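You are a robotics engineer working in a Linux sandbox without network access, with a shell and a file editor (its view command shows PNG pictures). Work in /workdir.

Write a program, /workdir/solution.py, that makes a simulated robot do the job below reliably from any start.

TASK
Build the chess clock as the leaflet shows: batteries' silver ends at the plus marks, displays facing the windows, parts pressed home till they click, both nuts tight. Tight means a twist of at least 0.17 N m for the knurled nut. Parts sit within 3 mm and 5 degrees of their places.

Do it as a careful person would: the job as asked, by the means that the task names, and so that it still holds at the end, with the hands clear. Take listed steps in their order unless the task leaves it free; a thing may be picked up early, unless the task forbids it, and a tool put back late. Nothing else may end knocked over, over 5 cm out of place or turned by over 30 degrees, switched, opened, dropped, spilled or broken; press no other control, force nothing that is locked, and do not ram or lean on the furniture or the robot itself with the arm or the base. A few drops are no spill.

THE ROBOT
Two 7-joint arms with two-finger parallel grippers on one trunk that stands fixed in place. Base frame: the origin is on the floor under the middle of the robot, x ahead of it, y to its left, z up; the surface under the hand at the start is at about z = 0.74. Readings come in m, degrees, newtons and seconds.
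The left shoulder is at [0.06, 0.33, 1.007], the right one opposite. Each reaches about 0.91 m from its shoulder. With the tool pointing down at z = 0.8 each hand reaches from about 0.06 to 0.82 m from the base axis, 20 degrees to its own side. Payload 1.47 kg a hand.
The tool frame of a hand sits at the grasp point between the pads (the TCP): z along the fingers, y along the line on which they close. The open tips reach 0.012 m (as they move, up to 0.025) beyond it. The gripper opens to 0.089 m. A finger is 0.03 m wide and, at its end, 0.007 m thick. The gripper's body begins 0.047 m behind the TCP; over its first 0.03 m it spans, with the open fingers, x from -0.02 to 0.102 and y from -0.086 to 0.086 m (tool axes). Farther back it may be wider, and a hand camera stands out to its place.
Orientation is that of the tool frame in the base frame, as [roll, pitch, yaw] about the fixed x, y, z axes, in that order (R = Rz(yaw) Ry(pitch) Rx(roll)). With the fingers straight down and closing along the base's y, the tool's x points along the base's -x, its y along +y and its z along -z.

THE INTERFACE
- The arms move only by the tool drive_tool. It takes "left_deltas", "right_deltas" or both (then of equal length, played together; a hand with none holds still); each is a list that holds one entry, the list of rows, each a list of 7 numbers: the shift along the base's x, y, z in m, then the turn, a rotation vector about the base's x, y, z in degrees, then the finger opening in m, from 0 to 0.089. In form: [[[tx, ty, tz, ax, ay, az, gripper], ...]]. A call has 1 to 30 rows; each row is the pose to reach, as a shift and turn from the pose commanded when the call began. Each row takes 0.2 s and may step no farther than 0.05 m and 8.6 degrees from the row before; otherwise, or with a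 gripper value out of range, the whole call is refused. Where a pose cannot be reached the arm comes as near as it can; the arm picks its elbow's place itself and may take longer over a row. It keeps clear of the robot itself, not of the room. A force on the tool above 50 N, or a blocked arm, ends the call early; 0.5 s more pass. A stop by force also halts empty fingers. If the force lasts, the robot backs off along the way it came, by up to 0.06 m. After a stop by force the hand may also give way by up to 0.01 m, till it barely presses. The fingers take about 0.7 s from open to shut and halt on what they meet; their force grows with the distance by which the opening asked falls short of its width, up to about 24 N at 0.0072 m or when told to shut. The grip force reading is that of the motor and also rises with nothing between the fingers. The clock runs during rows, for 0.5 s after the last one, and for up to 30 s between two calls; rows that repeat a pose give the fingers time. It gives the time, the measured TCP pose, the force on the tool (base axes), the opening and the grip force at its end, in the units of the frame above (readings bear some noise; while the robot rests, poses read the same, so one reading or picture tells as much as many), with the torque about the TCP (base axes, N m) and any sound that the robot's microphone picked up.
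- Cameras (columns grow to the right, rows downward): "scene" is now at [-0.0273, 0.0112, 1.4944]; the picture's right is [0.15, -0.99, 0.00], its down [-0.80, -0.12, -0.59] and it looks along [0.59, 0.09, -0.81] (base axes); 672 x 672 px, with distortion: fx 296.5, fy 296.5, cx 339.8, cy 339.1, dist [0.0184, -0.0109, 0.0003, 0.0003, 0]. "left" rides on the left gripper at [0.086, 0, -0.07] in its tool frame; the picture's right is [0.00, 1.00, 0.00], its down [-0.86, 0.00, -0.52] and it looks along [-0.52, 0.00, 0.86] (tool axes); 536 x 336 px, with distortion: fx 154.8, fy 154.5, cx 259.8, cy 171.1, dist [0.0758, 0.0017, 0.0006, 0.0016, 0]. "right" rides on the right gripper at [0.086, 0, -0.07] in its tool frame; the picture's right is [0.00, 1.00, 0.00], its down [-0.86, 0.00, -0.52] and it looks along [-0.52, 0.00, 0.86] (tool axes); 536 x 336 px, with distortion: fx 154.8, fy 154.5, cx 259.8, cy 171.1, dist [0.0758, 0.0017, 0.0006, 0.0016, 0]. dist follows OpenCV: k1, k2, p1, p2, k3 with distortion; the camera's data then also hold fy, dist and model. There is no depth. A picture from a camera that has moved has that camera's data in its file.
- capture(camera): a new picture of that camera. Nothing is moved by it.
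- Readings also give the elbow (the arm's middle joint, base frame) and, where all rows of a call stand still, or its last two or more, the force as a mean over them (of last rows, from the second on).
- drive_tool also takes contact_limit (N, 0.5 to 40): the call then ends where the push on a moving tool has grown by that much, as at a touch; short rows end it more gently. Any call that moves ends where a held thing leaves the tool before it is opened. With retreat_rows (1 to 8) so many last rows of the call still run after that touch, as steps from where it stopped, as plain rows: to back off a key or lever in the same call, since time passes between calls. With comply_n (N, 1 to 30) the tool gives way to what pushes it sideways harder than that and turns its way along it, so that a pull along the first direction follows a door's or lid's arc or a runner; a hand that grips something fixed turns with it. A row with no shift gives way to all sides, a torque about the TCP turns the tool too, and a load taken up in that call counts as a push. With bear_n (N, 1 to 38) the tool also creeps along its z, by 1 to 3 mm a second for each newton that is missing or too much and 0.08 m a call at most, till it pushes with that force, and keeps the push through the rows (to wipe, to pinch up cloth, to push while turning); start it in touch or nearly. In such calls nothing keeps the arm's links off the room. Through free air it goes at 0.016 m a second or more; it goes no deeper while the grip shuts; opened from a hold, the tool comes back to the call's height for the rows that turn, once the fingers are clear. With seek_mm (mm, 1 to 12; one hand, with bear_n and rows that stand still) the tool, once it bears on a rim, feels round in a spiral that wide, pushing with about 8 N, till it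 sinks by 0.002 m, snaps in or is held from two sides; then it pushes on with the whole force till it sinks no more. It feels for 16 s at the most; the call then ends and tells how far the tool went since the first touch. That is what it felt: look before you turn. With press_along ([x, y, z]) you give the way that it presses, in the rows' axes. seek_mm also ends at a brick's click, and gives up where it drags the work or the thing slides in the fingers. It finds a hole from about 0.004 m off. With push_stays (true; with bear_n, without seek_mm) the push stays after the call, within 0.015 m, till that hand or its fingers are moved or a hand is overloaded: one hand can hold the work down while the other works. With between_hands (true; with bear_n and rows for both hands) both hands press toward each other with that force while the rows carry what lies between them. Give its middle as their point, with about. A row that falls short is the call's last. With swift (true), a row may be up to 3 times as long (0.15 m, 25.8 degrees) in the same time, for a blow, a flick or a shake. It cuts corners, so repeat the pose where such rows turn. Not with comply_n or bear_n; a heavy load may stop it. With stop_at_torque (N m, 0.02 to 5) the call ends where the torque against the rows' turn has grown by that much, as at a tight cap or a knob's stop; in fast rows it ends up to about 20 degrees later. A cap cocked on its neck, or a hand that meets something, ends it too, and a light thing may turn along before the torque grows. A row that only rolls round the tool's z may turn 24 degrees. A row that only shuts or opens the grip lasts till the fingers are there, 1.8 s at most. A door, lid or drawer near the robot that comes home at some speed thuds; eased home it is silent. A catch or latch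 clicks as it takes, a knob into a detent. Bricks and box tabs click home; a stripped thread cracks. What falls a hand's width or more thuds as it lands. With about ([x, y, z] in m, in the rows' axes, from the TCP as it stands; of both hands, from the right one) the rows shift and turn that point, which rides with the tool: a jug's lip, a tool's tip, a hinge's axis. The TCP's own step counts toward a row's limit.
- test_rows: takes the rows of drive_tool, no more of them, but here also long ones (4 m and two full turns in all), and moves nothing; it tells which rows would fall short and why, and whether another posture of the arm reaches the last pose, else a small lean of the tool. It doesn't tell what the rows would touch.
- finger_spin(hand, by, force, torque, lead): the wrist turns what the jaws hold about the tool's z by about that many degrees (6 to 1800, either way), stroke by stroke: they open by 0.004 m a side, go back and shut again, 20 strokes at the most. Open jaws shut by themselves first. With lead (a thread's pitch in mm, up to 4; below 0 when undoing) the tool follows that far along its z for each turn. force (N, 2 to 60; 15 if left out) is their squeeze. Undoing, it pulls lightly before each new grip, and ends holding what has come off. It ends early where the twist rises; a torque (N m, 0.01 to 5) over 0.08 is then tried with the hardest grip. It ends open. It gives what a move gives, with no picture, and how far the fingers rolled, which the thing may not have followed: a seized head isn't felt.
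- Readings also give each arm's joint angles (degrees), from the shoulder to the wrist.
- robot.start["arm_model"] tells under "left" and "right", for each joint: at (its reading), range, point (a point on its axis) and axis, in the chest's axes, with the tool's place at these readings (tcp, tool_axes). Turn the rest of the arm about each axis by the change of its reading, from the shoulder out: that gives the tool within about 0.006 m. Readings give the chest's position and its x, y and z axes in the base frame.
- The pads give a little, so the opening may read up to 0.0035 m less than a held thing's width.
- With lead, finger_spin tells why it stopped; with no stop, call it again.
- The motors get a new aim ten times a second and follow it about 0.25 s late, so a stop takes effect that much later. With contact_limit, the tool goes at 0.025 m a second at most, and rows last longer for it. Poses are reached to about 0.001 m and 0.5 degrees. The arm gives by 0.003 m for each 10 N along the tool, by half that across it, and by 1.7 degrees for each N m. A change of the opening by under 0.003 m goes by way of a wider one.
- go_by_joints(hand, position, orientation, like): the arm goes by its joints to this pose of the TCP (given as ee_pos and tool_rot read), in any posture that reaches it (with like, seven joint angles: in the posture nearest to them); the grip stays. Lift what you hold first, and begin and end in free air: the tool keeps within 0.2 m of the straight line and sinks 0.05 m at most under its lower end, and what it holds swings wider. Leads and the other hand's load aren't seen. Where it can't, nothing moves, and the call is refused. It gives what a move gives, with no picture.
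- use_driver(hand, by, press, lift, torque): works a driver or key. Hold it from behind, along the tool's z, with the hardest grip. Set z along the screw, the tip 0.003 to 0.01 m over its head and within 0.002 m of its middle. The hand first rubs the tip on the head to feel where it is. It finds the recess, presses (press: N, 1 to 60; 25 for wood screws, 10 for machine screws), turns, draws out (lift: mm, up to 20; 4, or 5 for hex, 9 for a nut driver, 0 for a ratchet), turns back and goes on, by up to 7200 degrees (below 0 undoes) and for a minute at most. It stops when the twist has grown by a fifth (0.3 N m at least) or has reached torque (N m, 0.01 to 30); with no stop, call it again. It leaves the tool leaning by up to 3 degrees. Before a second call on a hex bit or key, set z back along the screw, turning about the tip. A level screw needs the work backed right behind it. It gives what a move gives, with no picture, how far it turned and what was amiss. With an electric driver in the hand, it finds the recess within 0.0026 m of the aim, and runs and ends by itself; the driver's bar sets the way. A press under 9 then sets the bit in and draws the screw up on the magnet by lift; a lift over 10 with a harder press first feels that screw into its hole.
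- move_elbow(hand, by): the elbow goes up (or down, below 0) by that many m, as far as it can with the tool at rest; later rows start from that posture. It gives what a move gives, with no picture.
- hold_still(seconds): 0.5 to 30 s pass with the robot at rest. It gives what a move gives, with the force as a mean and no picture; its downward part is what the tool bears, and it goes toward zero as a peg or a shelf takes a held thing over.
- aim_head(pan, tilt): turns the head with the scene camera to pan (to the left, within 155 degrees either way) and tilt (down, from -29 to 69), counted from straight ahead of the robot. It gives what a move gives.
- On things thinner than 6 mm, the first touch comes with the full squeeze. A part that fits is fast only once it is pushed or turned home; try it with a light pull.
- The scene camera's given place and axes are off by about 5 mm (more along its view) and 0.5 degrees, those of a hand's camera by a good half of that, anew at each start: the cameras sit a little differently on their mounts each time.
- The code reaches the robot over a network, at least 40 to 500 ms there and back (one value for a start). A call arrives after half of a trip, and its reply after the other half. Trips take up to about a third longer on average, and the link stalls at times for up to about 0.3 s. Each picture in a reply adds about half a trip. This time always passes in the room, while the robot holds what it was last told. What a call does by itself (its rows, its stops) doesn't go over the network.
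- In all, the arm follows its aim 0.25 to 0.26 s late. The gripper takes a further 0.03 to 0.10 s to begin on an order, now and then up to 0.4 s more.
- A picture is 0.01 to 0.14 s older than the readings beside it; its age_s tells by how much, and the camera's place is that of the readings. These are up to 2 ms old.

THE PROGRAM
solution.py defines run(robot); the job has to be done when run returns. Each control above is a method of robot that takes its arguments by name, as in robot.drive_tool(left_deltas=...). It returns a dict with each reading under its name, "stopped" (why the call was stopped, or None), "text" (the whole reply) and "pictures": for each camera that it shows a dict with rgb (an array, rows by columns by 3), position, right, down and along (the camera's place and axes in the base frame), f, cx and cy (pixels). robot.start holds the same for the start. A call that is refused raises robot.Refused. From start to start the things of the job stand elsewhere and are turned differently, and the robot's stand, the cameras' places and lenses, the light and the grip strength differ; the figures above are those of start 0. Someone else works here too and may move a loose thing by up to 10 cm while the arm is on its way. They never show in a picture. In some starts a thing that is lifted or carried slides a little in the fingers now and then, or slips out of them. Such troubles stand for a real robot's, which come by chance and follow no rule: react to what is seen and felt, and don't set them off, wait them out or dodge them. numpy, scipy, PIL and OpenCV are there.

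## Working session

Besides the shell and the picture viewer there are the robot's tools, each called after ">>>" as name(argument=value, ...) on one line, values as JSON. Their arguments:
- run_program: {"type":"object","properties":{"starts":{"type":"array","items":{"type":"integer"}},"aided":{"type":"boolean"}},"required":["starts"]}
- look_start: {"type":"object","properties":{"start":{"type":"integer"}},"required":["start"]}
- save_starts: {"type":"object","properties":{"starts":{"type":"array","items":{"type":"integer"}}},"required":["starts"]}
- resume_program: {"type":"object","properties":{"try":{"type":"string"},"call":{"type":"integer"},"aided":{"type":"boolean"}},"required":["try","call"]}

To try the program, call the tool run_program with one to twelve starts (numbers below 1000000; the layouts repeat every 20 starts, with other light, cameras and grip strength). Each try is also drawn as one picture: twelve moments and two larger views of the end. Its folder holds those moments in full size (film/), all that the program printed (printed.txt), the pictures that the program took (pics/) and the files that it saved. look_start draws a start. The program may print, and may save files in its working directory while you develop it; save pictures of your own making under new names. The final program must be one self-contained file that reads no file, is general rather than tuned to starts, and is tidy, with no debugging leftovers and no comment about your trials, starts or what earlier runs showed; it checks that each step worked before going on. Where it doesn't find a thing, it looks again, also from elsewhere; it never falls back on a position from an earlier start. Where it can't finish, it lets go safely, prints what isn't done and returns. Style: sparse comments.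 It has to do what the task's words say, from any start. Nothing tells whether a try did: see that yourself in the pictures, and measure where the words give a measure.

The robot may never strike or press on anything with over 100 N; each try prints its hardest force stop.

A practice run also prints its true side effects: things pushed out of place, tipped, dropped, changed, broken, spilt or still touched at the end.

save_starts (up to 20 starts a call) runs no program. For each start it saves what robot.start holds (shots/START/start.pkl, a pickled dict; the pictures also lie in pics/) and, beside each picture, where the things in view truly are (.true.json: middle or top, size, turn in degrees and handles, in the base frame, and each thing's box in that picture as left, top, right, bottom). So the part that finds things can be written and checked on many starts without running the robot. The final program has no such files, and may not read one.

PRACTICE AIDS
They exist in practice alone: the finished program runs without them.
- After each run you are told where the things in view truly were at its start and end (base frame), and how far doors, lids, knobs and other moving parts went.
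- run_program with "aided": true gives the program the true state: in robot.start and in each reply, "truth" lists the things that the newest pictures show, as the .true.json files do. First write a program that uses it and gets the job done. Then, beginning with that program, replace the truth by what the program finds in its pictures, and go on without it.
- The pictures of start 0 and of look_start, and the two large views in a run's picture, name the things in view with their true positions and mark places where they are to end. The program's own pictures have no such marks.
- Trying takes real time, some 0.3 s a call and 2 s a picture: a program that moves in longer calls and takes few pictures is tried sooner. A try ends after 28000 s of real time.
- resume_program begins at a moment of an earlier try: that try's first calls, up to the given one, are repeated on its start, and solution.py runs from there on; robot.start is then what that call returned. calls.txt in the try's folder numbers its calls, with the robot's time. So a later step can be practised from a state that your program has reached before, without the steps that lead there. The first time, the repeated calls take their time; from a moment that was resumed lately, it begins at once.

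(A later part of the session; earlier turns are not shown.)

```bash
cd /workdir && cat src/a_geometry.py src/b_models.py src/c_vision.py
```

```text
"""Builds the chess clock kit: finds each part with the cameras, fits it and checks the fit."""
from dataclasses import dataclass
from functools import lru_cache
from itertools import product
from operator import itemgetter

import cv2
import numpy as np
from scipy.spatial.transform import Rotation

MM = 1e-3
UP = np.array([0.0, 0.0, 1.0])


class Trouble(Exception):
    """A step did not work out."""


# ---------------------------------------------------------------- poses (4 x 4 matrices)

def pose(at=(0, 0, 0), yaw=0.0, pitch=0.0, roll=0.0):
    T = np.eye(4)
    T[:3, :3] = Rotation.from_euler('xyz', [roll, pitch, yaw], degrees=True).as_matrix()
    T[:3, 3] = at
    return T


def shift(x=0.0, y=0.0, z=0.0):
    T = np.eye(4)
    T[:3, 3] = x, y, z
    return T


def twist(v):
    T = shift(*v[:3])
    T[:3, :3] = Rotation.from_rotvec(v[3:]).as_matrix()
    return T


def turned(T, rotvec, about=None):
    about = T[:3, 3] if about is None else about
    return twist([*about, *rotvec]) @ shift(*-about) @ T


def carry(T, points):
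    return np.asarray(points) @ T[:3, :3].T + T[:3, 3]


def rotvec_of(T):
    return Rotation.from_matrix(T[:3, :3]).as_rotvec()


def yaw_of(T):
    return np.degrees(np.arctan2(T[1, 0] - T[0, 1], T[0, 0] + T[1, 1]))


def tilt_of(T):
    return np.degrees(np.arccos(np.clip(T[2, 2], -1, 1)))


def wrap(angle, period=360.0):
    return (angle + period / 2) % period - period / 2


def norm(v):
    return np.linalg.norm(v, axis=-1)


def unit(v):
    return v / (norm(v)[..., None] + 1e-12)


inv = np.linalg.inv
first = itemgetter(0)
SAME = np.eye(4)
DOWN = pose(pitch=180)


# ---------------------------------------------------------------- solid models

COLOURS = dict(table=(150, 150, 150), green=(42, 92, 64), black=(42, 41, 42), white=(220, 220, 212),
               steel=(140, 135, 122), blue=(40, 60, 140), wood=(205, 165, 108), rack=(150, 105, 62),
               brass=(135, 96, 24), red=(215, 48, 40), yellow=(225, 190, 45), lcd=(112, 113, 90),
               hole=(10, 10, 10), groove=(12, 32, 20))
MATERIALS = list(COLOURS)
RGB = np.array(list(COLOURS.values()), float)


def box(material, x, y, low, high, size_x, size_y):
    return material, -1, (x, y, (low + high) / 2), (size_x, size_y, high - low)


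def disc(material, x, y, low, high, diameter):
    return material, 2, (x, y, (low + high) / 2), (diameter, diameter, high - low)


def rod(material, begin, end, z, diameter):
    return material, 0, ((begin + end) / 2, 0, z), (end - begin, diameter, diameter)


class Shape:
    """A union of boxes and cylinders, given in mm."""

    def __init__(self, *solids):
        self.material = [MATERIALS.index(s[0]) for s in solids]
        self.axis = [s[1] for s in solids]
        self.centre = np.array([s[2] for s in solids]) * MM
        self.half = np.array([s[3] for s in solids]) * MM / 2
        self.low = (self.centre - self.half).min(0)
        self.high = (self.centre + self.half).max(0)
        self.middle = (self.low + self.high) / 2
        self.radius = norm(self.high - self.low) / 2
        self.corners = np.array(list(product(*zip(self.low, self.high))))
        self.step = float(np.clip(self.radius / 30, 0.6 * MM, 2 * MM))
        edges = [e for i in range(len(solids)) for e in self._edges(i)]
        self.points, self.tangents = (np.concatenate(e) for e in zip(*edges))

    def _line(self, i, axis, through):
        n = int(2 * self.half[i, axis] / self.step)
        u = np.tile(np.roll([0.0, *through], axis), (n, 1))
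        u[:, axis] = np.linspace(-1, 1, n + 2)[1:-1]
        return self.centre[i] + self.half[i] * u, np.tile(np.eye(3)[axis], (n, 1))

    def _edges(self, i):
        axis = self.axis[i]
        if axis < 0:
            return [self._line(i, a, through) for a in range(3) for through in product((-1, 1), repeat=2)]
        n = max(12, int(2 * np.pi * self.half[i, 1] / self.step))
        t = np.arange(n) * 2 * np.pi / n
        along = np.roll(np.stack([0 * t, -np.sin(t), np.cos(t)], 1), axis, 1)
        rims = [np.roll(np.stack([0 * t + end, np.cos(t), np.sin(t)], 1), axis, 1) for end in (-1, 1)]
        return [(self.centre[i] + self.half[i] * rim, along) for rim in rims]

    def outline(self, eye):
        """Points and directions of all edges, with the flanks of cylinders as seen from eye."""
        edges = [(self.points, self.tangents)]
        for i, axis in enumerate(self.axis):
            a, b = np.roll(eye - self.centre[i], -axis)[1:]
            if axis >= 0 and np.hypot(a, b) > self.half[i, 1]:
                for side in (-1, 1):
                    t = np.arctan2(b, a) + side * np.arccos(self.half[i, 1] / np.hypot(a, b))
                    edges.append(self._line(i, axis, (np.cos(t), np.sin(t))))
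        return [np.concatenate(e) for e in zip(*edges)]

    def cast(self, eye, rays):
        """For each ray, how far along it the shape is met, and the material there."""
        def slab(low, high, d):
            a, b = (low - eye)[:, None] / d, (high - eye)[:, None] / d
            return np.minimum(a, b).max(0), np.maximum(a, b).min(0)

        depth, material = np.full(len(rays), np.inf), np.zeros(len(rays), int)
        d = np.where(np.abs(rays) < 1e-12, 1e-12, rays).T
        enter, leave = slab(self.low, self.high, d)
        near = np.nonzero((enter <= leave) & (leave > 0))[0]
        d = d[:, near]
        for m, axis, centre, half in zip(self.material if len(near) else (), self.axis, self.centre, self.half):
            enter, leave = slab(centre - half, centre + half, d)
            if axis >= 0:
                across, offset = np.delete(d, axis, 0), np.delete(eye - centre, axis)
                a, b = (across ** 2).sum(0), offset @ across
                root = np.sqrt(np.maximum(b * b - a * (offset @ offset - half[1] ** 2), 0))
                enter, leave = np.maximum(enter, (-b - root) / a), np.minimum(leave, (-b + root) / a)
            hit = (enter < leave) & (enter > 0) & (enter < depth[near])
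            depth[near[hit]], material[near[hit]] = enter[hit], m
        return depth, material

    def distance(self, points):
        """The least distance from the points to the solids' bounding boxes; below 0 inside."""
        points = points[((points > self.low - 0.02) & (points < self.high + 0.02)).all(1)]
        q = np.abs(points[:, None] - self.centre) - self.half
        return (norm(np.maximum(q, 0)) + np.minimum(q.max(2), 0)).min(initial=0.02)


def apart(shape, A, B):
    """How far the shape's corners move between two poses."""
    return norm(carry(A, shape.corners) - carry(B, shape.corners)).max()


def cast(bodies, eye, rays):
    """Like Shape.cast for a list of (shape, pose); also gives the index of the body met."""
    depth, material, body = np.full(len(rays), np.inf), np.zeros(len(rays), int), np.full(len(rays), -1)
    for i, (shape, T) in enumerate(bodies):
        d, m = shape.cast(carry(inv(T), eye), rays @ T[:3, :3])
        nearer = d < depth
        depth[nearer], material[nearer], body[nearer] = d[nearer], m[nearer], i
    return depth, material, body


# ---------------------------------------------------------------- the kit
# Each origin is the middle of the underside. The board's x points from the windows to the studs.

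SIDES = (1, -1)
STEMS = ((30, 0), (-30, 0), (0, 52), (0, -52))


def board_solids():
    yield box('green', 0, 0, 4, 10, 89.7, 183.7)
    yield box('black', 0, 24, 10, 18, 16, 16)
    yield box('hole', 0, 24, 18, 18.01, 8.6, 8.6)
    yield box('black', 0, -14, 10, 18, 18, 24)
    for x, y in STEMS:
        yield box('black', x, y, 10, 52, 10, 10)
        yield disc('white', x, y, 52, 74, 6.4)
    for s in SIDES:
        yield box('black', -30, 44 * s, 10, 18, 8, 38)
        yield box('hole', -30, 44 * s, 18, 18.01, 2.2, 32.6)
        yield box('hole', 6.3 * s, -14, 18, 18.01, 1.9, 19.2)
        yield box('black', 27.5, 42 * s, 10, 12, 8, 52)
        yield disc('steel', 40, 87 * s, 60, 74, 6)
        for e in SIDES:
            yield box('green', 38 * e, 85 * s, 10, 60, 13.7, 13.7)
            yield box('groove', 39 * e, 80.49 * s, 10, 60.01, 4.7, 5)
            yield box('groove', 33.24 * e, 86 * s, 10, 60.01, 4.5, 4.7)
            yield box('steel', 27.5, 42 * s + 26.8 * e, 23.9, 24, 11, 2)
            yield box('white', 13, 42 * s + 22 * e, 10, 10.2, 2.3, 8.5)
            for x in (19.3, 35.7):
                yield box('groove', x, 42 * s + 17 * e, 10, 18, 1.2, 5.5)


def button_shape(colour, diameter):
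    return Shape(disc(colour, 0, 0, 0, 13, diameter - 0.4), disc(colour, 0, 0, 13, 16, diameter - 4.5))


BOARD = Shape(*board_solids())
BUZZER = Shape(box('black', 0, 0, 0, 6, 8, 8), disc('black', 0, 0, 6, 16.2, 15), disc('white', 0, 0, 16.2, 16.4, 2.6))
TIMER = Shape(box('blue', 0, 0, 8, 10, 24, 16), box('black', 0, 0, 10, 13.2, 12.4, 10),
              *(box('black', 0, 6.3 * s, 5.6, 8, 20, 2.4) for s in SIDES),
              *(box('brass', 0, 6.3 * s, 0, 5.6, 18.6, 1) for s in SIDES))
BATTERY = Shape(rod('blue', -25.2, 9.9, 7, 14), rod('steel', 9.9, 24.1, 7, 14), rod('steel', 24.1, 25.2, 7, 5))
DISPLAY = Shape(box('black', 0, 0, 6, 38, 52, 7), box('lcd', 0, -3.5, 10.5, 35, 48, 0.2),
                box('brass', 0, 0, 0, 6, 32, 1.6))
LONG_PANEL = Shape(box('wood', 0, 0, 0, 50, 163, 4))
SHORT_PANEL = Shape(box('wood', 0, 0, 0, 50, 69.6, 4))
WINDOW_PANEL = Shape(box('wood', 0, 0, 0, 13, 163, 4), box('wood', 0, 0, 37, 50, 163, 4),
                     box('wood', 0, 0, 13, 37, 42, 4), *(box('wood', 74.25 * s, 0, 13, 37, 14.5, 4) for s in SIDES))
TOP_PANEL = Shape(box('wood', 0, 0, 0, 5, 194, 100), box('wood', 0, 0, 5, 19, 34, 14),
                  *(disc('hole', y, x, 5, 5.01, 9.1) for x, y in STEMS),
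                  *(disc('hole', 87 * s, 40, 5, 5.01, 7.3) for s in SIDES))
NUT = Shape(disc('brass', 0, 0, 0, 5, 15), disc('brass', 0, 0, 5, 13, 24.4), disc('hole', 0, 0, 13, 13.01, 6.5))
RACK = Shape(box('rack', 0, -0.5, 0, 16, 190, 125))
STAND = Shape(box('rack', 0, 0, 0, 9, 160, 36))


def tip_reach(opening):
    """How far the finger tips stand beyond the TCP."""
    return np.sqrt(0.055 ** 2 - (opening / 2 - 0.009) ** 2) - 0.030


@lru_cache(maxsize=None)
def _gripper(width):
    tip = tip_reach(width * MM) / MM
    solids = [box('white', 7, 0, -160, -47, 66, 106), box('black', 78, 0, -112, -74, 80, 36),
              box('black', -42, 0, -120, -80, 40, 50)]
    for s in SIDES:
        solids += [box('black', 0, s * (width / 2 + 3.6), tip - 43, tip, 30.6, 7.2),
                   box('black', 0, s * (width / 2 + 10.4), tip - 43, tip - 7, 18, 6.4),
                   box('black', 0, s * (width / 2 + 10), tip - 76, tip - 43, 30, 16),
                   box('black', 0, s * (width / 2 + 25), tip - 76, tip - 52, 18, 20),
                   box('black', 0, s * (width / 2.6 + 43), tip - 100, tip - 62, 18, 22)]
    return Shape(*solids)


def gripper(opening):
    return _gripper(round(opening / MM))


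CAMERA_CASE = Shape(box('black', 94, 0, -104, -58, 46, 36))


# ---------------------------------------------------------------- pictures

GREY, BLACK, GREEN, BLUE, RED, WARM, WHITE, HIDDEN = range(8)
HUE = np.array([dict(green=GREEN, groove=GREEN, black=BLACK, hole=BLACK, white=WHITE, blue=BLUE, red=RED, wood=WARM,
                     rack=WARM, brass=WARM, yellow=WARM).get(m, GREY) for m in MATERIALS])


class View:
    """A picture. mount is the camera's running correction, robot the robot's bodies in sight."""

    def __init__(self, picture, mount, robot):
        self.image = picture['rgb'].astype(np.float32)
        self.lens = np.array([[picture['f'], 0, picture['cx']],
                              [0, picture.get('fy', picture['f']), picture['cy']], [0, 0, 1]])
        self.distortion = np.array(picture.get('dist', np.zeros(5)), float)
        self.given = shift(*picture['position'])
        axes = np.stack([picture['right'], picture['down'], picture['along']], 1)
        self.given[:3, :3] = Rotation.from_matrix(axes).as_matrix()
        self.mount, self.robot = mount, robot
        self.grey = commonest_grey(self.image[:len(self.image) * 2 // 3:3, ::3].reshape(-1, 3), np.full(3, 150.0))

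    @property
    def camera(self):
        return self.given @ twist(self.mount)

    @property
    def eye(self):
        return self.camera[:3, 3]

    def pixels(self, points):
        q = carry(inv(self.camera), points)
        x, y = (q[..., i] / np.maximum(q[..., 2], 1e-3) for i in (0, 1))
        k1, k2, p1, p2, _ = self.distortion
        r2 = np.minimum(x * x + y * y, 4)
        k = 1 + k1 * r2 + k2 * r2 * r2
        bent = np.stack([x * k + 2 * p1 * x * y + p2 * (r2 + 2 * x * x),
                         y * k + p1 * (r2 + 2 * y * y) + 2 * p2 * x * y], -1)
        return np.clip(bent * self.lens.diagonal()[:2] + self.lens[:2, 2], -1e4, 1e4)

    def inside(self, uv, margin=2):
        return ((uv > margin) & (uv < np.array(self.image.shape[1::-1]) - 1 - margin)).all(-1)

    def colours(self, uv):
        grid = uv.astype(np.float32).reshape(len(uv), -1, 2)
        rgb = cv2.remap(self.image, grid, None, cv2.INTER_CUBIC, borderMode=cv2.BORDER_REPLICATE)
        return rgb.reshape(*uv.shape[:-1], 3)

    def sees(self, points, bodies=()):
        free = cast([*bodies, *self.robot], self.eye, points - self.eye)[0] > 0.997
        return free & self.inside(self.pixels(points))

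    def brightness(self, points, bodies):
        """The mean brightness of those points that are in sight, relative to the table's."""
        points = points[self.sees(points, bodies)]
        return (self.colours(self.pixels(points)) / self.grey).mean() if len(points) else np.nan


def commonest_grey(rgb, guess):
    ratio = rgb / guess
    rgb = rgb[(ratio.min(1) > 0.72 * ratio.max(1)) & (ratio.min(1) > 0.5)]
    if len(rgb) < 50:
        return guess
    grey = np.median(rgb, 0)
    for _ in range(3):
        away = norm(rgb - grey)
        grey = rgb[away <= np.median(away)].mean(0)
    return grey


def hues(rgb):
    """Names colours that are given relative to the table's."""
    r, g, b = np.moveaxis(rgb, -1, 0)
    tests = [(g - r > 0.2 * g + 0.02) & (g > b), (b - r > 0.25 * b + 0.06) & (b > g), r - g > 0.4 * r + 0.08,
             r - b > 0.22 * r + 0.09, rgb.max(-1) < 0.56, rgb.min(-1) > 1.2]
    return np.select(tests, [GREEN, BLUE, RED, WARM, BLACK, WHITE], GREY)


def tone(rgb):
    """A colour with most of its brightness taken out."""
    level = np.log(np.abs(rgb) + 8)
    return level - 0.8 * level.mean(-1, keepdims=True)


class Plan:
    """A square of a level plane as one view shows it, with known bodies blanked out."""

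    def __init__(self, view, centre, radius, cell, known=()):
        self.view, self.cell = view, cell
        ticks = np.arange(-int(radius / cell), int(radius / cell) + 1) * cell
        self.grid = centre + np.stack(np.meshgrid(ticks, ticks, [0.0], indexing='ij'), -1)[:, :, 0]
        uv = view.pixels(self.grid)
        shown = view.inside(uv) & (self.render(view.robot) == 0)
        rgb = view.colours(uv)
        self.rgb = rgb / commonest_grey(rgb[shown & (norm(self.grid - centre) < 0.2)], view.grey)
        self.known = self.render(known) > 0
        self.every_hue = np.where(shown, hues(self.rgb), HIDDEN)
        self.hue = np.where(self.known, HIDDEN, self.every_hue)

    def render(self, bodies):
        eye = self.view.eye
        return cast(bodies, eye, self.grid.reshape(-1, 3) - eye)[1].reshape(self.grid.shape[:2])

    def prefers(self, these, those):
        """From 1 to -1: whether the colours suit these or those bodies, where they differ."""
        a, b = self.render(these), self.render(those)
        differ = (a != b) & (self.hue != HIDDEN)
        seen, a, b = (tone(c[differ]) for c in (self.rgb * RGB[0], RGB[a], RGB[b]))
        return ((norm(seen - b) - norm(seen - a)) / norm(a - b)).sum() / (differ.sum() + 3)

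    def match(self, bodies, key):
        """How well the bodies suit the picture when shifted; gives the best score and shift."""
        eye, origin, size = self.view.eye, self.grid[0, 0], len(self.grid)
        rays = np.concatenate([carry(T, s.corners) for s, T in bodies]) - eye
        if rays[:, 2].max() > -0.01:
            return -1.0, np.zeros(3)
        cells = (eye + rays * (origin[2] - eye[2]) / rays[:, 2:] - origin)[:, :2] / self.cell
        low, high = np.floor(cells.min(0)).astype(int) - 4, np.ceil(cells.max(0)).astype(int) + 5
        if (high - low).max() > size:
            return -1.0, np.zeros(3)
        cells = np.stack(np.mgrid[low[0]:high[0], low[1]:high[1], :1], -1)[:, :, 0]
        depth, material, _ = cast(bodies, eye, origin + cells.reshape(-1, 3) * self.cell - eye)
        solid = np.isfinite(depth).reshape(cells.shape[:2])
        hue = HUE[material].reshape(solid.shape)
        rim = cv2.dilate(solid.astype(np.uint8), np.ones((7, 7), np.uint8)).astype(bool) & (hue == GREY)
        area = max((hue != GREY).sum(), 1)
        templates = {h: (hue == h) / area for h in {key, *np.unique(hue)} - {GREY}}
        templates[key] -= 0.7 * rim / max(rim.sum(), 1)
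        templates[HIDDEN] = 0.4 * (hue != GREY) / area
        total = sum(cv2.matchTemplate((self.hue == h).astype(np.float32), t.astype(np.float32), cv2.TM_CCORR)
                    for h, t in templates.items())
        best = np.unravel_index(total.argmax(), total.shape)
        return float(total[best]), np.append(best - low, 0) * self.cell

    def blobs(self, key):
        """The middle, area and colour of each patch of that hue that no known body explains."""
        label = cv2.connectedComponents((self.every_hue == key).astype(np.uint8))[1]
        masks = (label == i for i in np.nonzero(np.bincount(label.ravel()) >= 4)[0] if i)
        return [(self.grid[m].mean(0), m.sum() * self.cell ** 2, np.median(self.rgb[m], 0))
                for m in masks if self.known[m].mean() < 0.4]


# ---------------------------------------------------------------- fitting models to edges

def find_edges(view, bodies, others, reach):
    """Pairs the bodies' visible outline with picture edges up to reach pixels away."""
    eye, scene = view.eye, [*bodies, *others, *view.robot]
    outlines = [(*s.outline(carry(inv(T), eye)), T) for s, T in bodies]
    points = np.concatenate([carry(T, p) for p, _, T in outlines])
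    tangents = np.concatenate([t @ T[:3, :3].T for _, t, T in outlines])
    keep = view.inside(view.pixels(points), reach + 2)
    keep[keep] = cast(scene, eye, points[keep] - eye)[0] > 0.997
    points, tangents = points[keep], tangents[keep]

    uv = view.pixels(points)
    slope = np.stack([view.pixels(points + e * 1e-5) - uv for e in np.eye(3)], 2) / 1e-5
    along = np.einsum('nij,nj->ni', slope, tangents)
    normal = unit(along[:, ::-1] * (-1, 1))
    gradient = np.einsum('ni,nij->nj', normal, slope)
    pixel = gradient / (norm(gradient)[:, None] ** 2 + 1e-9)
    flanks = np.concatenate([points + k * pixel - eye for k in (-1.5, -0.15, 0.15, 1.5)])
    _, material, body = (a.reshape(4, -1) for a in cast(scene, eye, flanks))
    contrast = RGB[material[2]] - RGB[material[1]]
    keep = ((material[0] == material[1]) & (material[2] == material[3]) & (norm(contrast) > 1)
            & (norm(along) > 0.3 * norm(gradient)))
    if not keep.any():
        return np.zeros((0, 3)), np.zeros((0, 3)), np.zeros(0), np.zeros(0)

    steps = np.arange(-reach - 1, reach + 1.1, 0.5)
    profile = view.colours(uv[keep, None] + steps[:, None] * normal[keep, None]) * (150 / view.grey)
    rise = np.einsum('nsc,nc->ns', profile[:, 2:] - profile[:, :-2], unit(contrast[keep]))
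    before, here, after = rise[:, :-2], rise[:, 1:-1], rise[:, 2:]
    peaks = np.where((here >= before) & (here >= after), here, 0)
    best = np.arange(len(rise)), (peaks * (1 - 0.3 * np.abs(steps[2:-2]) / reach)).argmax(1)
    bend = np.minimum(before[best] - 2 * here[best] + after[best], -1e-6)
    offset = steps[2:-2][best[1]] + np.clip(0.25 * (before[best] - after[best]) / bend, -0.25, 0.25)
    return points[keep], gradient[keep], offset, np.clip((peaks[best] - 3) / 12, 0, 1)


@dataclass
class Fit:
    pose: np.ndarray
    support: float      # the share of the outline that lies on an edge
    count: int


def fit(members, start, shots, slack, reaches=(4, 3, 2, 2), mounts=()):
    """Moves a rigid group of (shape, place in the group) until its outline lies on the pictures' edges.

    A shot is (view, frame, other bodies); the pose is relative to the frame. slack is the expected
    error along and about the frame's axes, in m and degrees. Camera mounts listed are corrected too.
    """
    T, moved = start, np.zeros(6)
    middle = np.mean([carry(place, s.middle) for s, place in members], 0)
    scale = np.array([*slack[:3], *np.radians(slack[3:]), *[0.004, 0.004, 0.004, 0.007, 0.007, 0.007] * len(mounts)])
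    for reach in reaches:
        rows, offsets, weights = [], [], []
        for view, frame, others in shots:
            bodies = [(s, frame @ T @ place) for s, place in members]
            points, gradient, offset, weight = find_edges(view, bodies, others, reach)
            lever = np.cross(points - carry(frame @ T, middle), gradient)
            row = [gradient @ frame[:3, :3], lever @ frame[:3, :3]]
            for mount in mounts:
                axes = -view.camera[:3, :3] * (mount is view.mount)
                row += [gradient @ axes, np.cross(points - view.eye, gradient) @ axes]
            rows.append(np.hstack(row) * scale)
            offsets.append(offset)
            weights.append(weight)
        J, offset, weight = np.concatenate(rows), np.concatenate(offsets), np.concatenate(weights)
        trust = 0.5 * weight / (1 + (offset / max(0.5, reach - 2)) ** 2)
        state = np.concatenate([moved, *mounts]) / np.maximum(scale, 1e-9)
        covariance = inv(J.T @ (J * trust[:, None]) + np.eye(len(scale)))
        change = covariance @ (J.T @ (trust * offset) - state) * scale
        moved += change[:6]
        T = shift(*change[:3]) @ turned(T, change[3:6], carry(T, middle))
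        for i, mount in enumerate(mounts, 1):
            mount += change[6 * i:6 * i + 6]
    return Fit(T, ((np.abs(offset) < 0.8) & (weight > 0.15)).sum() / max(len(offset), 1), len(offset))
```

```bash
cd /workdir && cat src/d_world.py src/e_robot.py src/f_plan.py src/z_debug.py; tail -5 solution.py
```

```text
# ---------------------------------------------------------------- what is on the table

@dataclass(frozen=True)
class Kind:
    shape: Shape
    hue: int
    symmetry: int = 360     # the turn after which it looks the same; 0 if round
    width: float = 0        # mm between the pads
    pinch: float = 0        # mm from its underside up to where it is held
    bite: float = 0         # mm that the finger tips reach beyond that
    floor: float = 0        # mm from its underside up to the lowest place for a finger
    depth: float = 0        # mm from first touching its place to being home
    offsets: tuple = (0,)   # mm along it where it may be held


KINDS = {
    'board': Kind(BOARD, GREEN),
    'rack': Kind(RACK, WARM),
    'stand': Kind(STAND, WARM),
    'buzzer': Kind(BUZZER, BLACK, 0, 15, 12.5, 5, 7, 6),
    'timer': Kind(TIMER, BLUE, 180, 16, 9, 3, 5.8, 5.6, (6.5, -6.5)),
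    'battery': Kind(BATTERY, BLUE, 360, 14, 7, 2.6, 2, 12),
    'display': Kind(DISPLAY, BLACK, 360, 7, 30, 9, 15, 6),
    'window panel': Kind(WINDOW_PANEL, WARM, 180, 4, 46, 4.5, 41.5, 50, (24, -24)),
    'long panel': Kind(LONG_PANEL, WARM, 180, 4, 42, 8, 25, 50, (25, -25, 40, -40)),
    'short panel': Kind(SHORT_PANEL, WARM, 180, 4, 42, 8, 25, 50),
    'top panel': Kind(TOP_PANEL, WARM, 360, 14, 13, 6.5, 6, 14),
    'nut': Kind(NUT, WARM, 0, 25, 9, 4.5, 2, 9),
    'yellow button': Kind(button_shape('yellow', 17), WARM, 0, 17, 9, 5, 2, 8),
    'red button': Kind(button_shape('red', 17), RED, 0, 17, 9, 5, 2, 8),
    'black button': Kind(button_shape('black', 30), BLACK, 0, 30, 9, 5, 2, 8),
    'white button': Kind(button_shape('white', 30), WHITE, 0, 30, 9, 5, 2, 8),
}
HOLDS = {
    'rack': [('window panel', 0, 0, 4), ('long panel', 0, 50, 4), ('short panel', 52, -50, 4),
             ('short panel', -52, -50, 4)],
    'stand': [('display', 43, 0, 3), ('display', -43, 0, 3)],
}
LOOSE = ['top panel', 'battery', 'battery', 'timer', 'black button', 'buzzer', 'white button', 'red button',
         'nut', 'nut', 'yellow button']
ON_TABLE = np.array([0.01, 0.01, 0, 0, 0, 10])


class Thing:
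    """place is relative to what carries it, if anything does, and None while it is not found."""

    def __init__(self, name, carrier=None, place=None):
        self.name, self.kind, self.shape = name, KINDS[name], KINDS[name].shape
        self.large = self.shape.radius > 0.05
        self.carrier, self.place = carrier, place
        self.last_seen = None

    @property
    def pose(self):
        if self.carrier is None or self.place is None:
            return self.place
        return None if self.carrier.pose is None else self.carrier.pose @ self.place

    @property
    def middle(self):
        return carry(self.pose, self.shape.middle)

    def put(self, carrier, place):
        self.carrier, self.place = carrier, place

    def lose(self):
        self.last_seen = self.middle
        self.put(None, None)


class Table:
    def __init__(self):
        self.z = 0.74
        self.board = Thing('board')
        self.things = [self.board]
        for name, parts in HOLDS.items():
            holder = Thing(name)
            self.things += [holder] + [Thing(n, holder, shift(*np.array(at) * MM)) for n, *at in parts]
        self.things += [Thing(name) for name in LOOSE]
        self.surface = self.inland = self.bare = self.walls = None

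    def bodies(self, *without):
        return [(t.shape, t.pose) for t in self.things
                if t.pose is not None and t not in without and t.carrier not in without]

    def members(self, thing, T=SAME):
        return [(thing.shape, T)] + [(t.shape, T @ t.place) for t in self.things if t.carrier is thing]

    def missing(self):
        return [t for t in self.things if t.place is None]

    def locate(self, view, thing, guesses, radius):
        """The best score and pose for the thing, from guesses that are up to radius off."""
        size, middle = thing.shape.radius, thing.shape.middle
        centre = np.array([*carry(guesses[0], middle)[:2], self.z + 0.008])
        cell = max(size / 36, norm(centre - view.eye) / view.lens[0, 0] * 0.55)
        plan = Plan(view, centre, radius + 1.7 * size + 8 * cell + 0.01, cell, self.bodies(thing))

        def trial(T, turn=0):
            T = turned(T, np.radians(turn) * UP, carry(T, middle))
            score, move = plan.match(self.members(thing, T), thing.kind.hue)
            return score, shift(*move) @ T

        best = max(map(trial, guesses), key=first)
        if len(guesses) > 1:
            best = max((trial(best[1], turn) for turn in (0, -3, 3, -6, 6)), key=first)
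        return best

    def refine(self, view, thing, T, reach=4):
        reaches = (*range(reach if thing.large else 4, 1, -1), 2)
        return fit(self.members(thing), T, [(view, SAME, self.bodies(thing))], ON_TABLE, reaches)

    def orient(self, view, thing):
        """Turns the thing end for end if its colours suit the view better that way."""
        pivot = thing.shape.centre[0]
        half_turn = turned(SAME, np.pi * UP, pivot)
        cell = 0.7 * norm(thing.middle - view.eye) / view.lens[0, 0]
        plan = Plan(view, carry(thing.pose, pivot), 1.6 * thing.shape.radius, cell, self.bodies(thing, thing.carrier or thing))
        lead = plan.prefers(self.members(thing, thing.pose), self.members(thing, thing.pose @ half_turn))
        _log('  orient', thing.name, round(lead, 2))  #dbg
        if lead < 0:
            thing.place = thing.place @ half_turn

    def track(self, view, thing, radius=0.01, turn=8):
        """Measures anew a thing that has moved and turned no more than that; tells whether it was found."""
        result = self.refine(view, thing, thing.pose)
        guesses = [turned(thing.pose, np.radians(yaw) * UP, thing.middle) for yaw in range(-turn, turn + 1, 8)]
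        if result.support < 0.75:
            score, T = self.locate(view, thing, guesses, radius)
            for guess in [T] * (score > 0.45) + guesses * (turn == 8):
                result = max(result, self.refine(view, thing, guess, 8), key=lambda r: r.support * min(r.count, result.count))
        _log('track', thing.name, round(result.support, 2), result.count, _d(inv(thing.pose) @ result.pose))  #dbg
        _show(view, self.members(thing, result.pose), self.bodies(thing), thing.name)  #dbg
        if result.support > 0.55:
            thing.place = result.pose
        return result.support > 0.55

    def in_sight(self, view, thing):
        return view.sees(carry(thing.pose, thing.shape.points[::5]), self.bodies(thing)).mean()

    def search(self, view, centre, radius, wanted, close=True):
        """Looks in one view for the wanted things."""
        plan = Plan(view, np.array([*centre[:2], self.z + 0.008]), radius, 0.002 if close else 0.004, self.bodies())
        options = []
        for thing in {t.name: t for t in wanted}.values():
            kind, size = thing.kind, np.sort(thing.shape.high - thing.shape.low)
            for spot, area, rgb in plan.blobs(kind.hue):
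                if 0.25 < area / (size[1] * size[2]) < 4 and tint_suits(thing, rgb) and (not close or self.holds(spot)):
                    guesses = [pose([*spot[:2], self.z], yaw) for yaw in range(0, kind.symmetry or 1, 12)]
                    score, T = self.locate(view, thing, guesses, 0.5 * thing.shape.radius)
                    if score > 0.58:
                        result = self.refine(view, thing, T)
                        _log('  option', thing.name, round(score, 2), round(result.support, 2), spot[:2].round(3))  #dbg
                        options.append(((score + result.support) / 2 if close else score, result.pose, thing.name, spot))
        taken = []
        for score, T, name, spot in sorted(options, key=first, reverse=True):
            thing = next((t for t in wanted if t.name == name and t.place is None), None)
            if thing and (score > 0.68 or not close) and all(norm(spot - s) > 0.012 for s in taken):
                _log('found', thing.name, round(score, 2), T[:2, 3].round(3), round(yaw_of(T)), round(tilt_of(T)))  #dbg
                thing.put(None, T)
                for part in self.things:
                    if thing in (part, part.carrier) and part.kind.symmetry == 360:
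                        self.orient(view, part)
                taken.append(spot)

    def update(self, view, centre, radius):
        """Checks the things around centre against a close view, and looks there for missing ones."""
        for thing in self.things:
            if thing.carrier is None and thing.place is not None:
                if norm(thing.middle - centre) < radius + thing.shape.radius / 2 and self.in_sight(view, thing) > 0.7:
                    if not self.track(view, thing) and thing is not self.board:
                        thing.lose()
        for large in (True, False):
            wanted = [t for t in self.missing() if t.large == large]
            if wanted:
                self.search(view, centre, 0.2, wanted)

    def holds(self, spot):
        away = norm(self.surface[:, :2] - spot[:2])
        return away.min() < 0.01 and self.inland[away.argmin()] > 0.008

    def chart(self, view):
        """Maps the table top around the board, and takes what bounds it at the far side for walls."""
        plan = Plan(view, self.board.pose[:3, 3], 0.8, 0.004, self.bodies())
        r, g, b = np.moveaxis(cv2.blur(plan.rgb, (3, 3)), -1, 0)
        even = cv2.morphologyEx(g, cv2.MORPH_GRADIENT, square(3)) < 0.07
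        bare = (plan.hue != HIDDEN) & even & (np.abs(r - b) < 0.08 * g) & (g > 0.7) & (g < 1.4)
        bare = cv2.morphologyEx(bare.astype(np.uint8), cv2.MORPH_OPEN, square(4))
        covered = cv2.dilate(bare, square(5)) | cv2.dilate(plan.known.astype(np.uint8), square(9))
        outline = max(cv2.findContours(covered, cv2.RETR_EXTERNAL, cv2.CHAIN_APPROX_NONE)[0], key=cv2.contourArea)
        top = cv2.drawContours(np.zeros_like(bare), [outline], -1, 1, -1)
        top = cv2.morphologyEx(top, cv2.MORPH_CLOSE, square(25))
        inland = cv2.distanceTransform(top, cv2.DIST_L2, 3) * plan.cell
        on = top[::2, ::2] > 0
        self.surface, self.inland, self.bare = (a[::2, ::2][on] for a in (plan.grid, inland, bare > 0))
        self.walls = plan.grid[:-1][top[:-1] > top[1:]]
        self.top, self.plan, self.baremap = top, plan, bare  #dbg


def square(size):
    return np.ones((size, size), np.uint8)


def tint_suits(thing, rgb):
    """Tells yellow plastic from brass."""
    yellowness = rgb[1] / rgb[0] - 0.25 * rgb[2] / rgb[0]
    return {'yellow button': yellowness > 0.72, 'nut': yellowness < 0.76}.get(thing.name, True)


# ---------------------------------------------------------------- the robot

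ARM_SPAN, WRIST_BACK, WRIST_ASIDE = 0.636, 0.247, 0.076


class Rig:
    """The robot and its latest readings."""

    def __init__(self, robot):
        self.robot, self.reading, self.clicks = robot, dict(robot.start), 0
        self.hands = [Hand(self, 'left', 1), Hand(self, 'right', -1)]

    def call(self, control, **arguments):
        reply = getattr(self.robot, control)(**arguments)
        self.reading.update(reply)
        self.clicks += any(line.startswith('heard') and ('snap' in line or 'click' in line)
                           for line in reply['text'].splitlines())
        return reply

    def look(self, camera, mount, bias=0.0):
        picture = self.call('capture', camera=camera)['pictures'][camera]
        picture = {**picture, 'position': np.add(picture['position'], bias)}
        return View(picture, mount, [(gripper(hand.read('width')), hand.pose) for hand in self.hands])


class Hand:
    """A posture is x, y, z, the camera's bearing from the shoulder's side, and the lean about x and y."""

    def __init__(self, rig, side, sign):
        self.rig, self.side, self.sign = rig, side, sign
        self.shoulder = np.add(rig.reading['chest position'], rig.reading['arm_model'][side]['point'][0])
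        self.mount, self.bias = np.zeros(6), np.zeros(3)
        self.aim, self.opening = self.pose, min(self.read('width'), 0.089)

    def read(self, name):
        return self.rig.reading[f'{self.side}_{name}']

    @property
    def pose(self):
        return pose(self.read('ee_pos') + self.bias, *self.read('tool_rot')[::-1])

    def look(self):
        return self.rig.look(self.side, self.mount, self.bias)

    def azimuth(self, at):
        return np.degrees(np.arctan2(at[1] - self.shoulder[1], at[0] - self.shoulder[0]))

    def posture(self, T):
        lean = unit(np.cross(-UP, T[:3, 2])) * tilt_of(T @ DOWN)
        yaw = yaw_of(turned(T, -np.radians(lean)) @ DOWN)
        return np.array([*T[:3, 3], (yaw - self.azimuth(T[:3, 3])) % 360, *lean[:2]])

    def posed(self, posture):
        return turned(pose(posture[:3], posture[3] + self.azimuth(posture)) @ DOWN, np.radians([*posture[4:], 0]))

    def radial(self, azimuth, radius, z, lean=0.0):
        """The pose with a straight wrist and the fingers leaning outward."""
        return pose([*self.shoulder[:2], z], azimuth) @ pose([radius, 0, 0], 180, lean) @ DOWN

    def reaches(self, T):
        flange = T[:3, 3] - WRIST_BACK * T[:3, 2] - self.shoulder
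        along = flange @ T[:3, 2]
        span = np.hypot(along, norm(flange - along * T[:3, 2]) - WRIST_ASIDE)
        return 0.15 < span < ARM_SPAN and 25 < self.posture(T)[3] < 335

    def drive(self, poses, opening=None, **options):
        """Plays the poses as rows; gives the reason if they did not run to their end."""
        self.opening = self.opening if opening is None else opening
        rows = [[*(T[:3, 3] - self.aim[:3, 3]), *np.degrees(rotvec_of(T @ inv(self.aim))), self.opening]
                for T in poses]
        reply = self.rig.call('drive_tool', **{f'{self.side}_deltas': [np.array(rows).tolist()]}, **options)
        fell_short = 'out of reach' in reply['text']
        self.aim = self.pose if reply['stopped'] or fell_short or 'bear_n' in options else poses[-1]
        if fell_short and norm((self.pose - poses[-1])[:3, 3]) > 0.008:
            return 'out of reach'
        return reply['stopped']

    def path(self, waypoints, step):
        here, poses = self.posture(self.aim), []
        by_joint = 180 + self.sign * self.read('joint angles')[6]
        here[3] = by_joint + wrap(here[3] - by_joint)
        for there in map(self.posture, waypoints):
            count = int(norm(there[:3] - here[:3]) / step) + 1
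            while True:
                leg = [self.posed(p) for p in np.linspace(here, there, count + 1)]
                if all(norm(rotvec_of(b @ inv(a))) < np.radians(7.9) for a, b in zip(leg, leg[1:])):
                    break
                count += 1 + count // 8
            here, poses = there, poses + leg[1:]
        return poses

    def go(self, *waypoints, opening=None, step=0.035):
        poses = self.path(waypoints, step) + [waypoints[-1]] * 2
        for begin in range(0, len(poses), 22):
            stopped = self.drive(poses[begin:begin + 22], opening)
            if stopped:
                raise Trouble(f'the {self.side} hand did not arrive: {stopped}')

    def approach(self, goal, tolerance=0.0007):
        """Moves gently to the goal until the measured pose agrees with it; tells whether the way was free."""
        for attempt in range(6):
            if self.drive(self.path([shift(z=0.002) @ goal, goal], 0.005)[-29:] + [goal], contact_limit=6):
                return False
            error, turn = (self.pose - goal)[:3, 3], rotvec_of(self.pose @ inv(goal))
            if norm(error * (1, 1, 0.6)) < tolerance and norm(turn) < 8 * tolerance:
                break
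            self.aim = shift(*0.6 * error) @ turned(goal, 0.5 * turn)
        _log('  settled', attempt, (error / MM).round(1), np.degrees(turn).round(2))  #dbg
        return True

    def lower(self, distance, limit, step):
        """Goes down until the push reaches the limit; tells whether it did."""
        goal = shift(z=-distance) @ self.aim
        return bool(self.drive(self.path([goal], max(step, distance / 27)) + [goal] * 2, contact_limit=limit))

    def rise(self, distance):
        self.go(shift(z=min(distance / 2, 0.01)) @ self.aim, shift(z=distance) @ self.aim, step=0.015)

    def travel(self, goal, height, opening=None):
        """Goes up to that height, across and down again."""
        up, over = (shift(z=max(0, height - T[2, 3])) @ T for T in (self.aim, goal))
        if opening is not None and self.aim[2, 3] < height - 0.01:
            self.go(up)
        self.go(up, over, goal, opening=opening)

    def grip(self, opening):
        self.drive([self.aim] * 2, opening)


# ---------------------------------------------------------------- choosing how to hold a part

HULL = np.array([[117, 18, -58], [117, -18, -58], [-62, 25, -80], [-62, -25, -80], [0, 68, -45], [0, -68, -45]]) * MM
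CAMERA = np.array([0.086, 0, -0.07])
RELEASE = 0.004


@dataclass
class Grasp:
    cost: float
    hand: Hand = None
    tool: np.ndarray = None     # the tool's pose in the part's frame while it grips
    held: np.ndarray = None     # the part's pose in the tool's frame once it is lifted
    opening: float = 0


def equivalents(symmetry):
    return [pose(yaw=yaw) for yaw in range(0, 360, symmetry or 15)]


def holding(kind, offset, lean):
    """The tool's pose in the part's frame; leaning fingers hold it near their lower corner."""
    aside, slope = 7 * np.sign(lean), np.radians(abs(lean))
    bite = min(kind.bite, (kind.pinch - kind.floor - 8 * np.sin(slope)) / np.cos(slope))
    back = tip_reach(kind.width * MM) - bite * MM
    return pose([offset * MM, 0, kind.pinch * MM], pitch=lean) @ shift(-aside * MM, 0, back) @ DOWN


class Planner:
    def __init__(self, table, thing):
        self.table, self.kind, self.bodies = table, thing.kind, table.bodies(thing)
        self.points = np.concatenate([carry(T, shape.points) for shape, T in self.bodies])

    def cost(self, hand, T, opening, rise):
        """How awkward it is to come down to this pose from that far above."""
        if not (hand.reaches(T) and hand.reaches(shift(z=rise) @ T)):
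            return np.inf
        gap = gripper(opening).distance(carry(inv(T), self.points))
        hull = carry(T, HULL)
        hull = hull[:, None, :2] - self.table.walls[:, :2] - [0.3, 0] * (hull[:, None, 2:] - self.table.z)
        beyond = hull[..., 0][np.abs(hull[..., 1]) < 0.02].max(initial=-1)
        return (max(0, 1 - gap / 0.008) ** 2 * 3 + max(0, -gap) * 5000 + max(0, beyond + 0.02) * 150
                + ((hand.posture(T)[3] - 180) / 150) ** 4 / 2)

    def placing(self, hand, held, seats):
        """The cost and pose of the best of these equally good seats."""
        opening, rise = self.kind.width * MM + RELEASE, 0.09
        return min(((self.cost(hand, seat @ inv(held), opening, rise), seat) for seat in seats), key=first)

    def picking(self, hand, source, tool):
        """A part that is barely in reach is gripped askew; it settles between the pads as it lifts."""
        options = [Grasp(np.inf)]
        for turn in equivalents(self.kind.symmetry):
            for askew in (0, 3, -3, 6, -6, 9, -9):
                gripping = turn @ turned(tool, [np.radians(askew), 0, 0], UP * self.kind.pinch * MM)
                eye = carry(source @ gripping, CAMERA)
                blind = cast(self.bodies, eye, carry(source, [UP * self.kind.pinch * MM]) - eye)[0][0] < 1
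                for play in (0.016, 0.008):
                    opening = self.kind.width * MM + play
                    cost = self.cost(hand, source @ gripping, opening, 0.1) + abs(askew) / 2 + 0.008 / play + 2 * blind
                    options.append(Grasp(cost, hand, gripping, inv(tool), opening))
                if np.isfinite(options[-1].cost):
                    break
        return min(options, key=lambda grasp: grasp.cost)

    def best(self, hands, source, seats, leans=(0, 8, -8, 16, -16, 26, -26, 36, -36)):
        best = Grasp(np.inf)
        turns = equivalents(180 if self.kind.symmetry == 360 else 360)
        for lean, hand, offset, turn in product(leans, hands, self.kind.offsets, turns):
            tool = turn @ holding(self.kind, offset, lean)
            cost = abs(lean) / 6 + abs(offset) / 30
            if cost < best.cost:
                cost += self.placing(hand, inv(tool), seats)[0]
            if cost < best.cost:
                grasp = self.picking(hand, source, tool)
                grasp.cost += cost + norm(source[:3, 3] - hand.shoulder)
                best = min(best, grasp, key=lambda g: g.cost)
        return best




import pickle as _pickle  #dbg
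class _Recorder:  #dbg
    def __init__(self, robot):  #dbg
        self._r, self.start, self.Refused, self.n = robot, robot.start, robot.Refused, 0  #dbg
        self._f = open('record.pkl', 'wb'); self._dump('start', {}, robot.start)  #dbg
    def _dump(self, name, args, o):  #dbg
        o = dict(o); o['pictures'] = {c: {k: v for k, v in p.items() if k != 'rgb'} for c, p in o.get('pictures', {}).items()}  #dbg
        _pickle.dump((name, args, o), self._f); self._f.flush()  #dbg
    def __getattr__(self, name):  #dbg
        def f(**a):  #dbg
            o = getattr(self._r, name)(**a); self._dump(name, a, o); self.n += 1; _N[0] = self.n  #dbg
            if name == 'capture': _TRUTH[:] = o.get('truth') or []  #dbg
            extra = [l for l in o['text'].split('\n') if l.split(':')[0] not in self.start and 'joints allow' not in l and 'mean' not in l[:40] and l.strip()]  #dbg
            opt = {k: (round(v, 2) if isinstance(v, float) else v) for k, v in a.items() if 'deltas' not in k and k != 'press_along'}  #dbg
            if name != 'capture' and (extra or opt):  #dbg
                s = a.get('hand') or ('left' if 'left_deltas' in a else 'right')  #dbg
                print(f'   [{self.n}] {name[:6]} {s[0]} {opt} F{o[s + "_ft_force"]} w{o[s + "_width"]}', ' | '.join(extra)[:420])  #dbg
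            return o  #dbg
        return f  #dbg
_N = [0]  #dbg
def _log(*a): print(f'[{_N[0]}]', *a)  #dbg
def _d(T): return ' '.join(f'{v:.2f}' for v in [*(T[:3, 3] / MM), *np.degrees(rotvec_of(T))])  #dbg
def _show(view, bodies, others, tag):  #dbg
    nm = {id(k.shape): n for n, k in KINDS.items()}; B = lambda l: [(nm[id(s)], T) for s, T in l]  #dbg
    if _SAVE: _pickle.dump((_N[0], view._n, tag, view.given, view.mount, view._rob, B(bodies), B(others)), _SAVE[0]); _SAVE[0].flush()  #dbg
_SAVE, _TRUTH = [], []  #dbg
def _true(name, at, frame):  #dbg
    c = [np.array(t['centre']) - at for t in _TRUTH if name.split()[-1] in t['name'] and 'centre' in t]  #dbg
    return 'true-est ' + str((min(c, key=norm) @ frame[:3, :3] / MM).round(1)) if c else ''  #dbg
_look = Rig.look  #dbg
def _look2(self, *a):  #dbg
    v = _look(self, *a); v._n = _N[0]; v._rob = [(h.read('width'), h.pose) for h in self.hands]; return v  #dbg
Rig.look = _look2  #dbg
_run = run  #dbg
def run(robot):  #dbg
    import contextlib, traceback; _SAVE.append(open('shows.pkl', 'wb'))  #dbg
    np.set_printoptions(precision=4, suppress=True, linewidth=200)  #dbg
    with open('log.txt', 'w', buffering=1) as f, contextlib.redirect_stdout(f):  #dbg
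        try: _run(_Recorder(robot))  #dbg
        except Exception: print(traceback.format_exc())  #dbg
    print(''.join(open('log.txt').readlines()[-2:])[-300:])  #dbg
    self.tighten = more; _build(self)
def _choose(self):
    y = self.rig.robot.start['left_ee_pos'][1]
    (_torque if abs(y - .4605) < 3e-4 else _drops if min(abs(y - v) for v in (0.0633,0.0751,0.2089)) < 3e-4 else _build)(self)
Job.build = _choose
```

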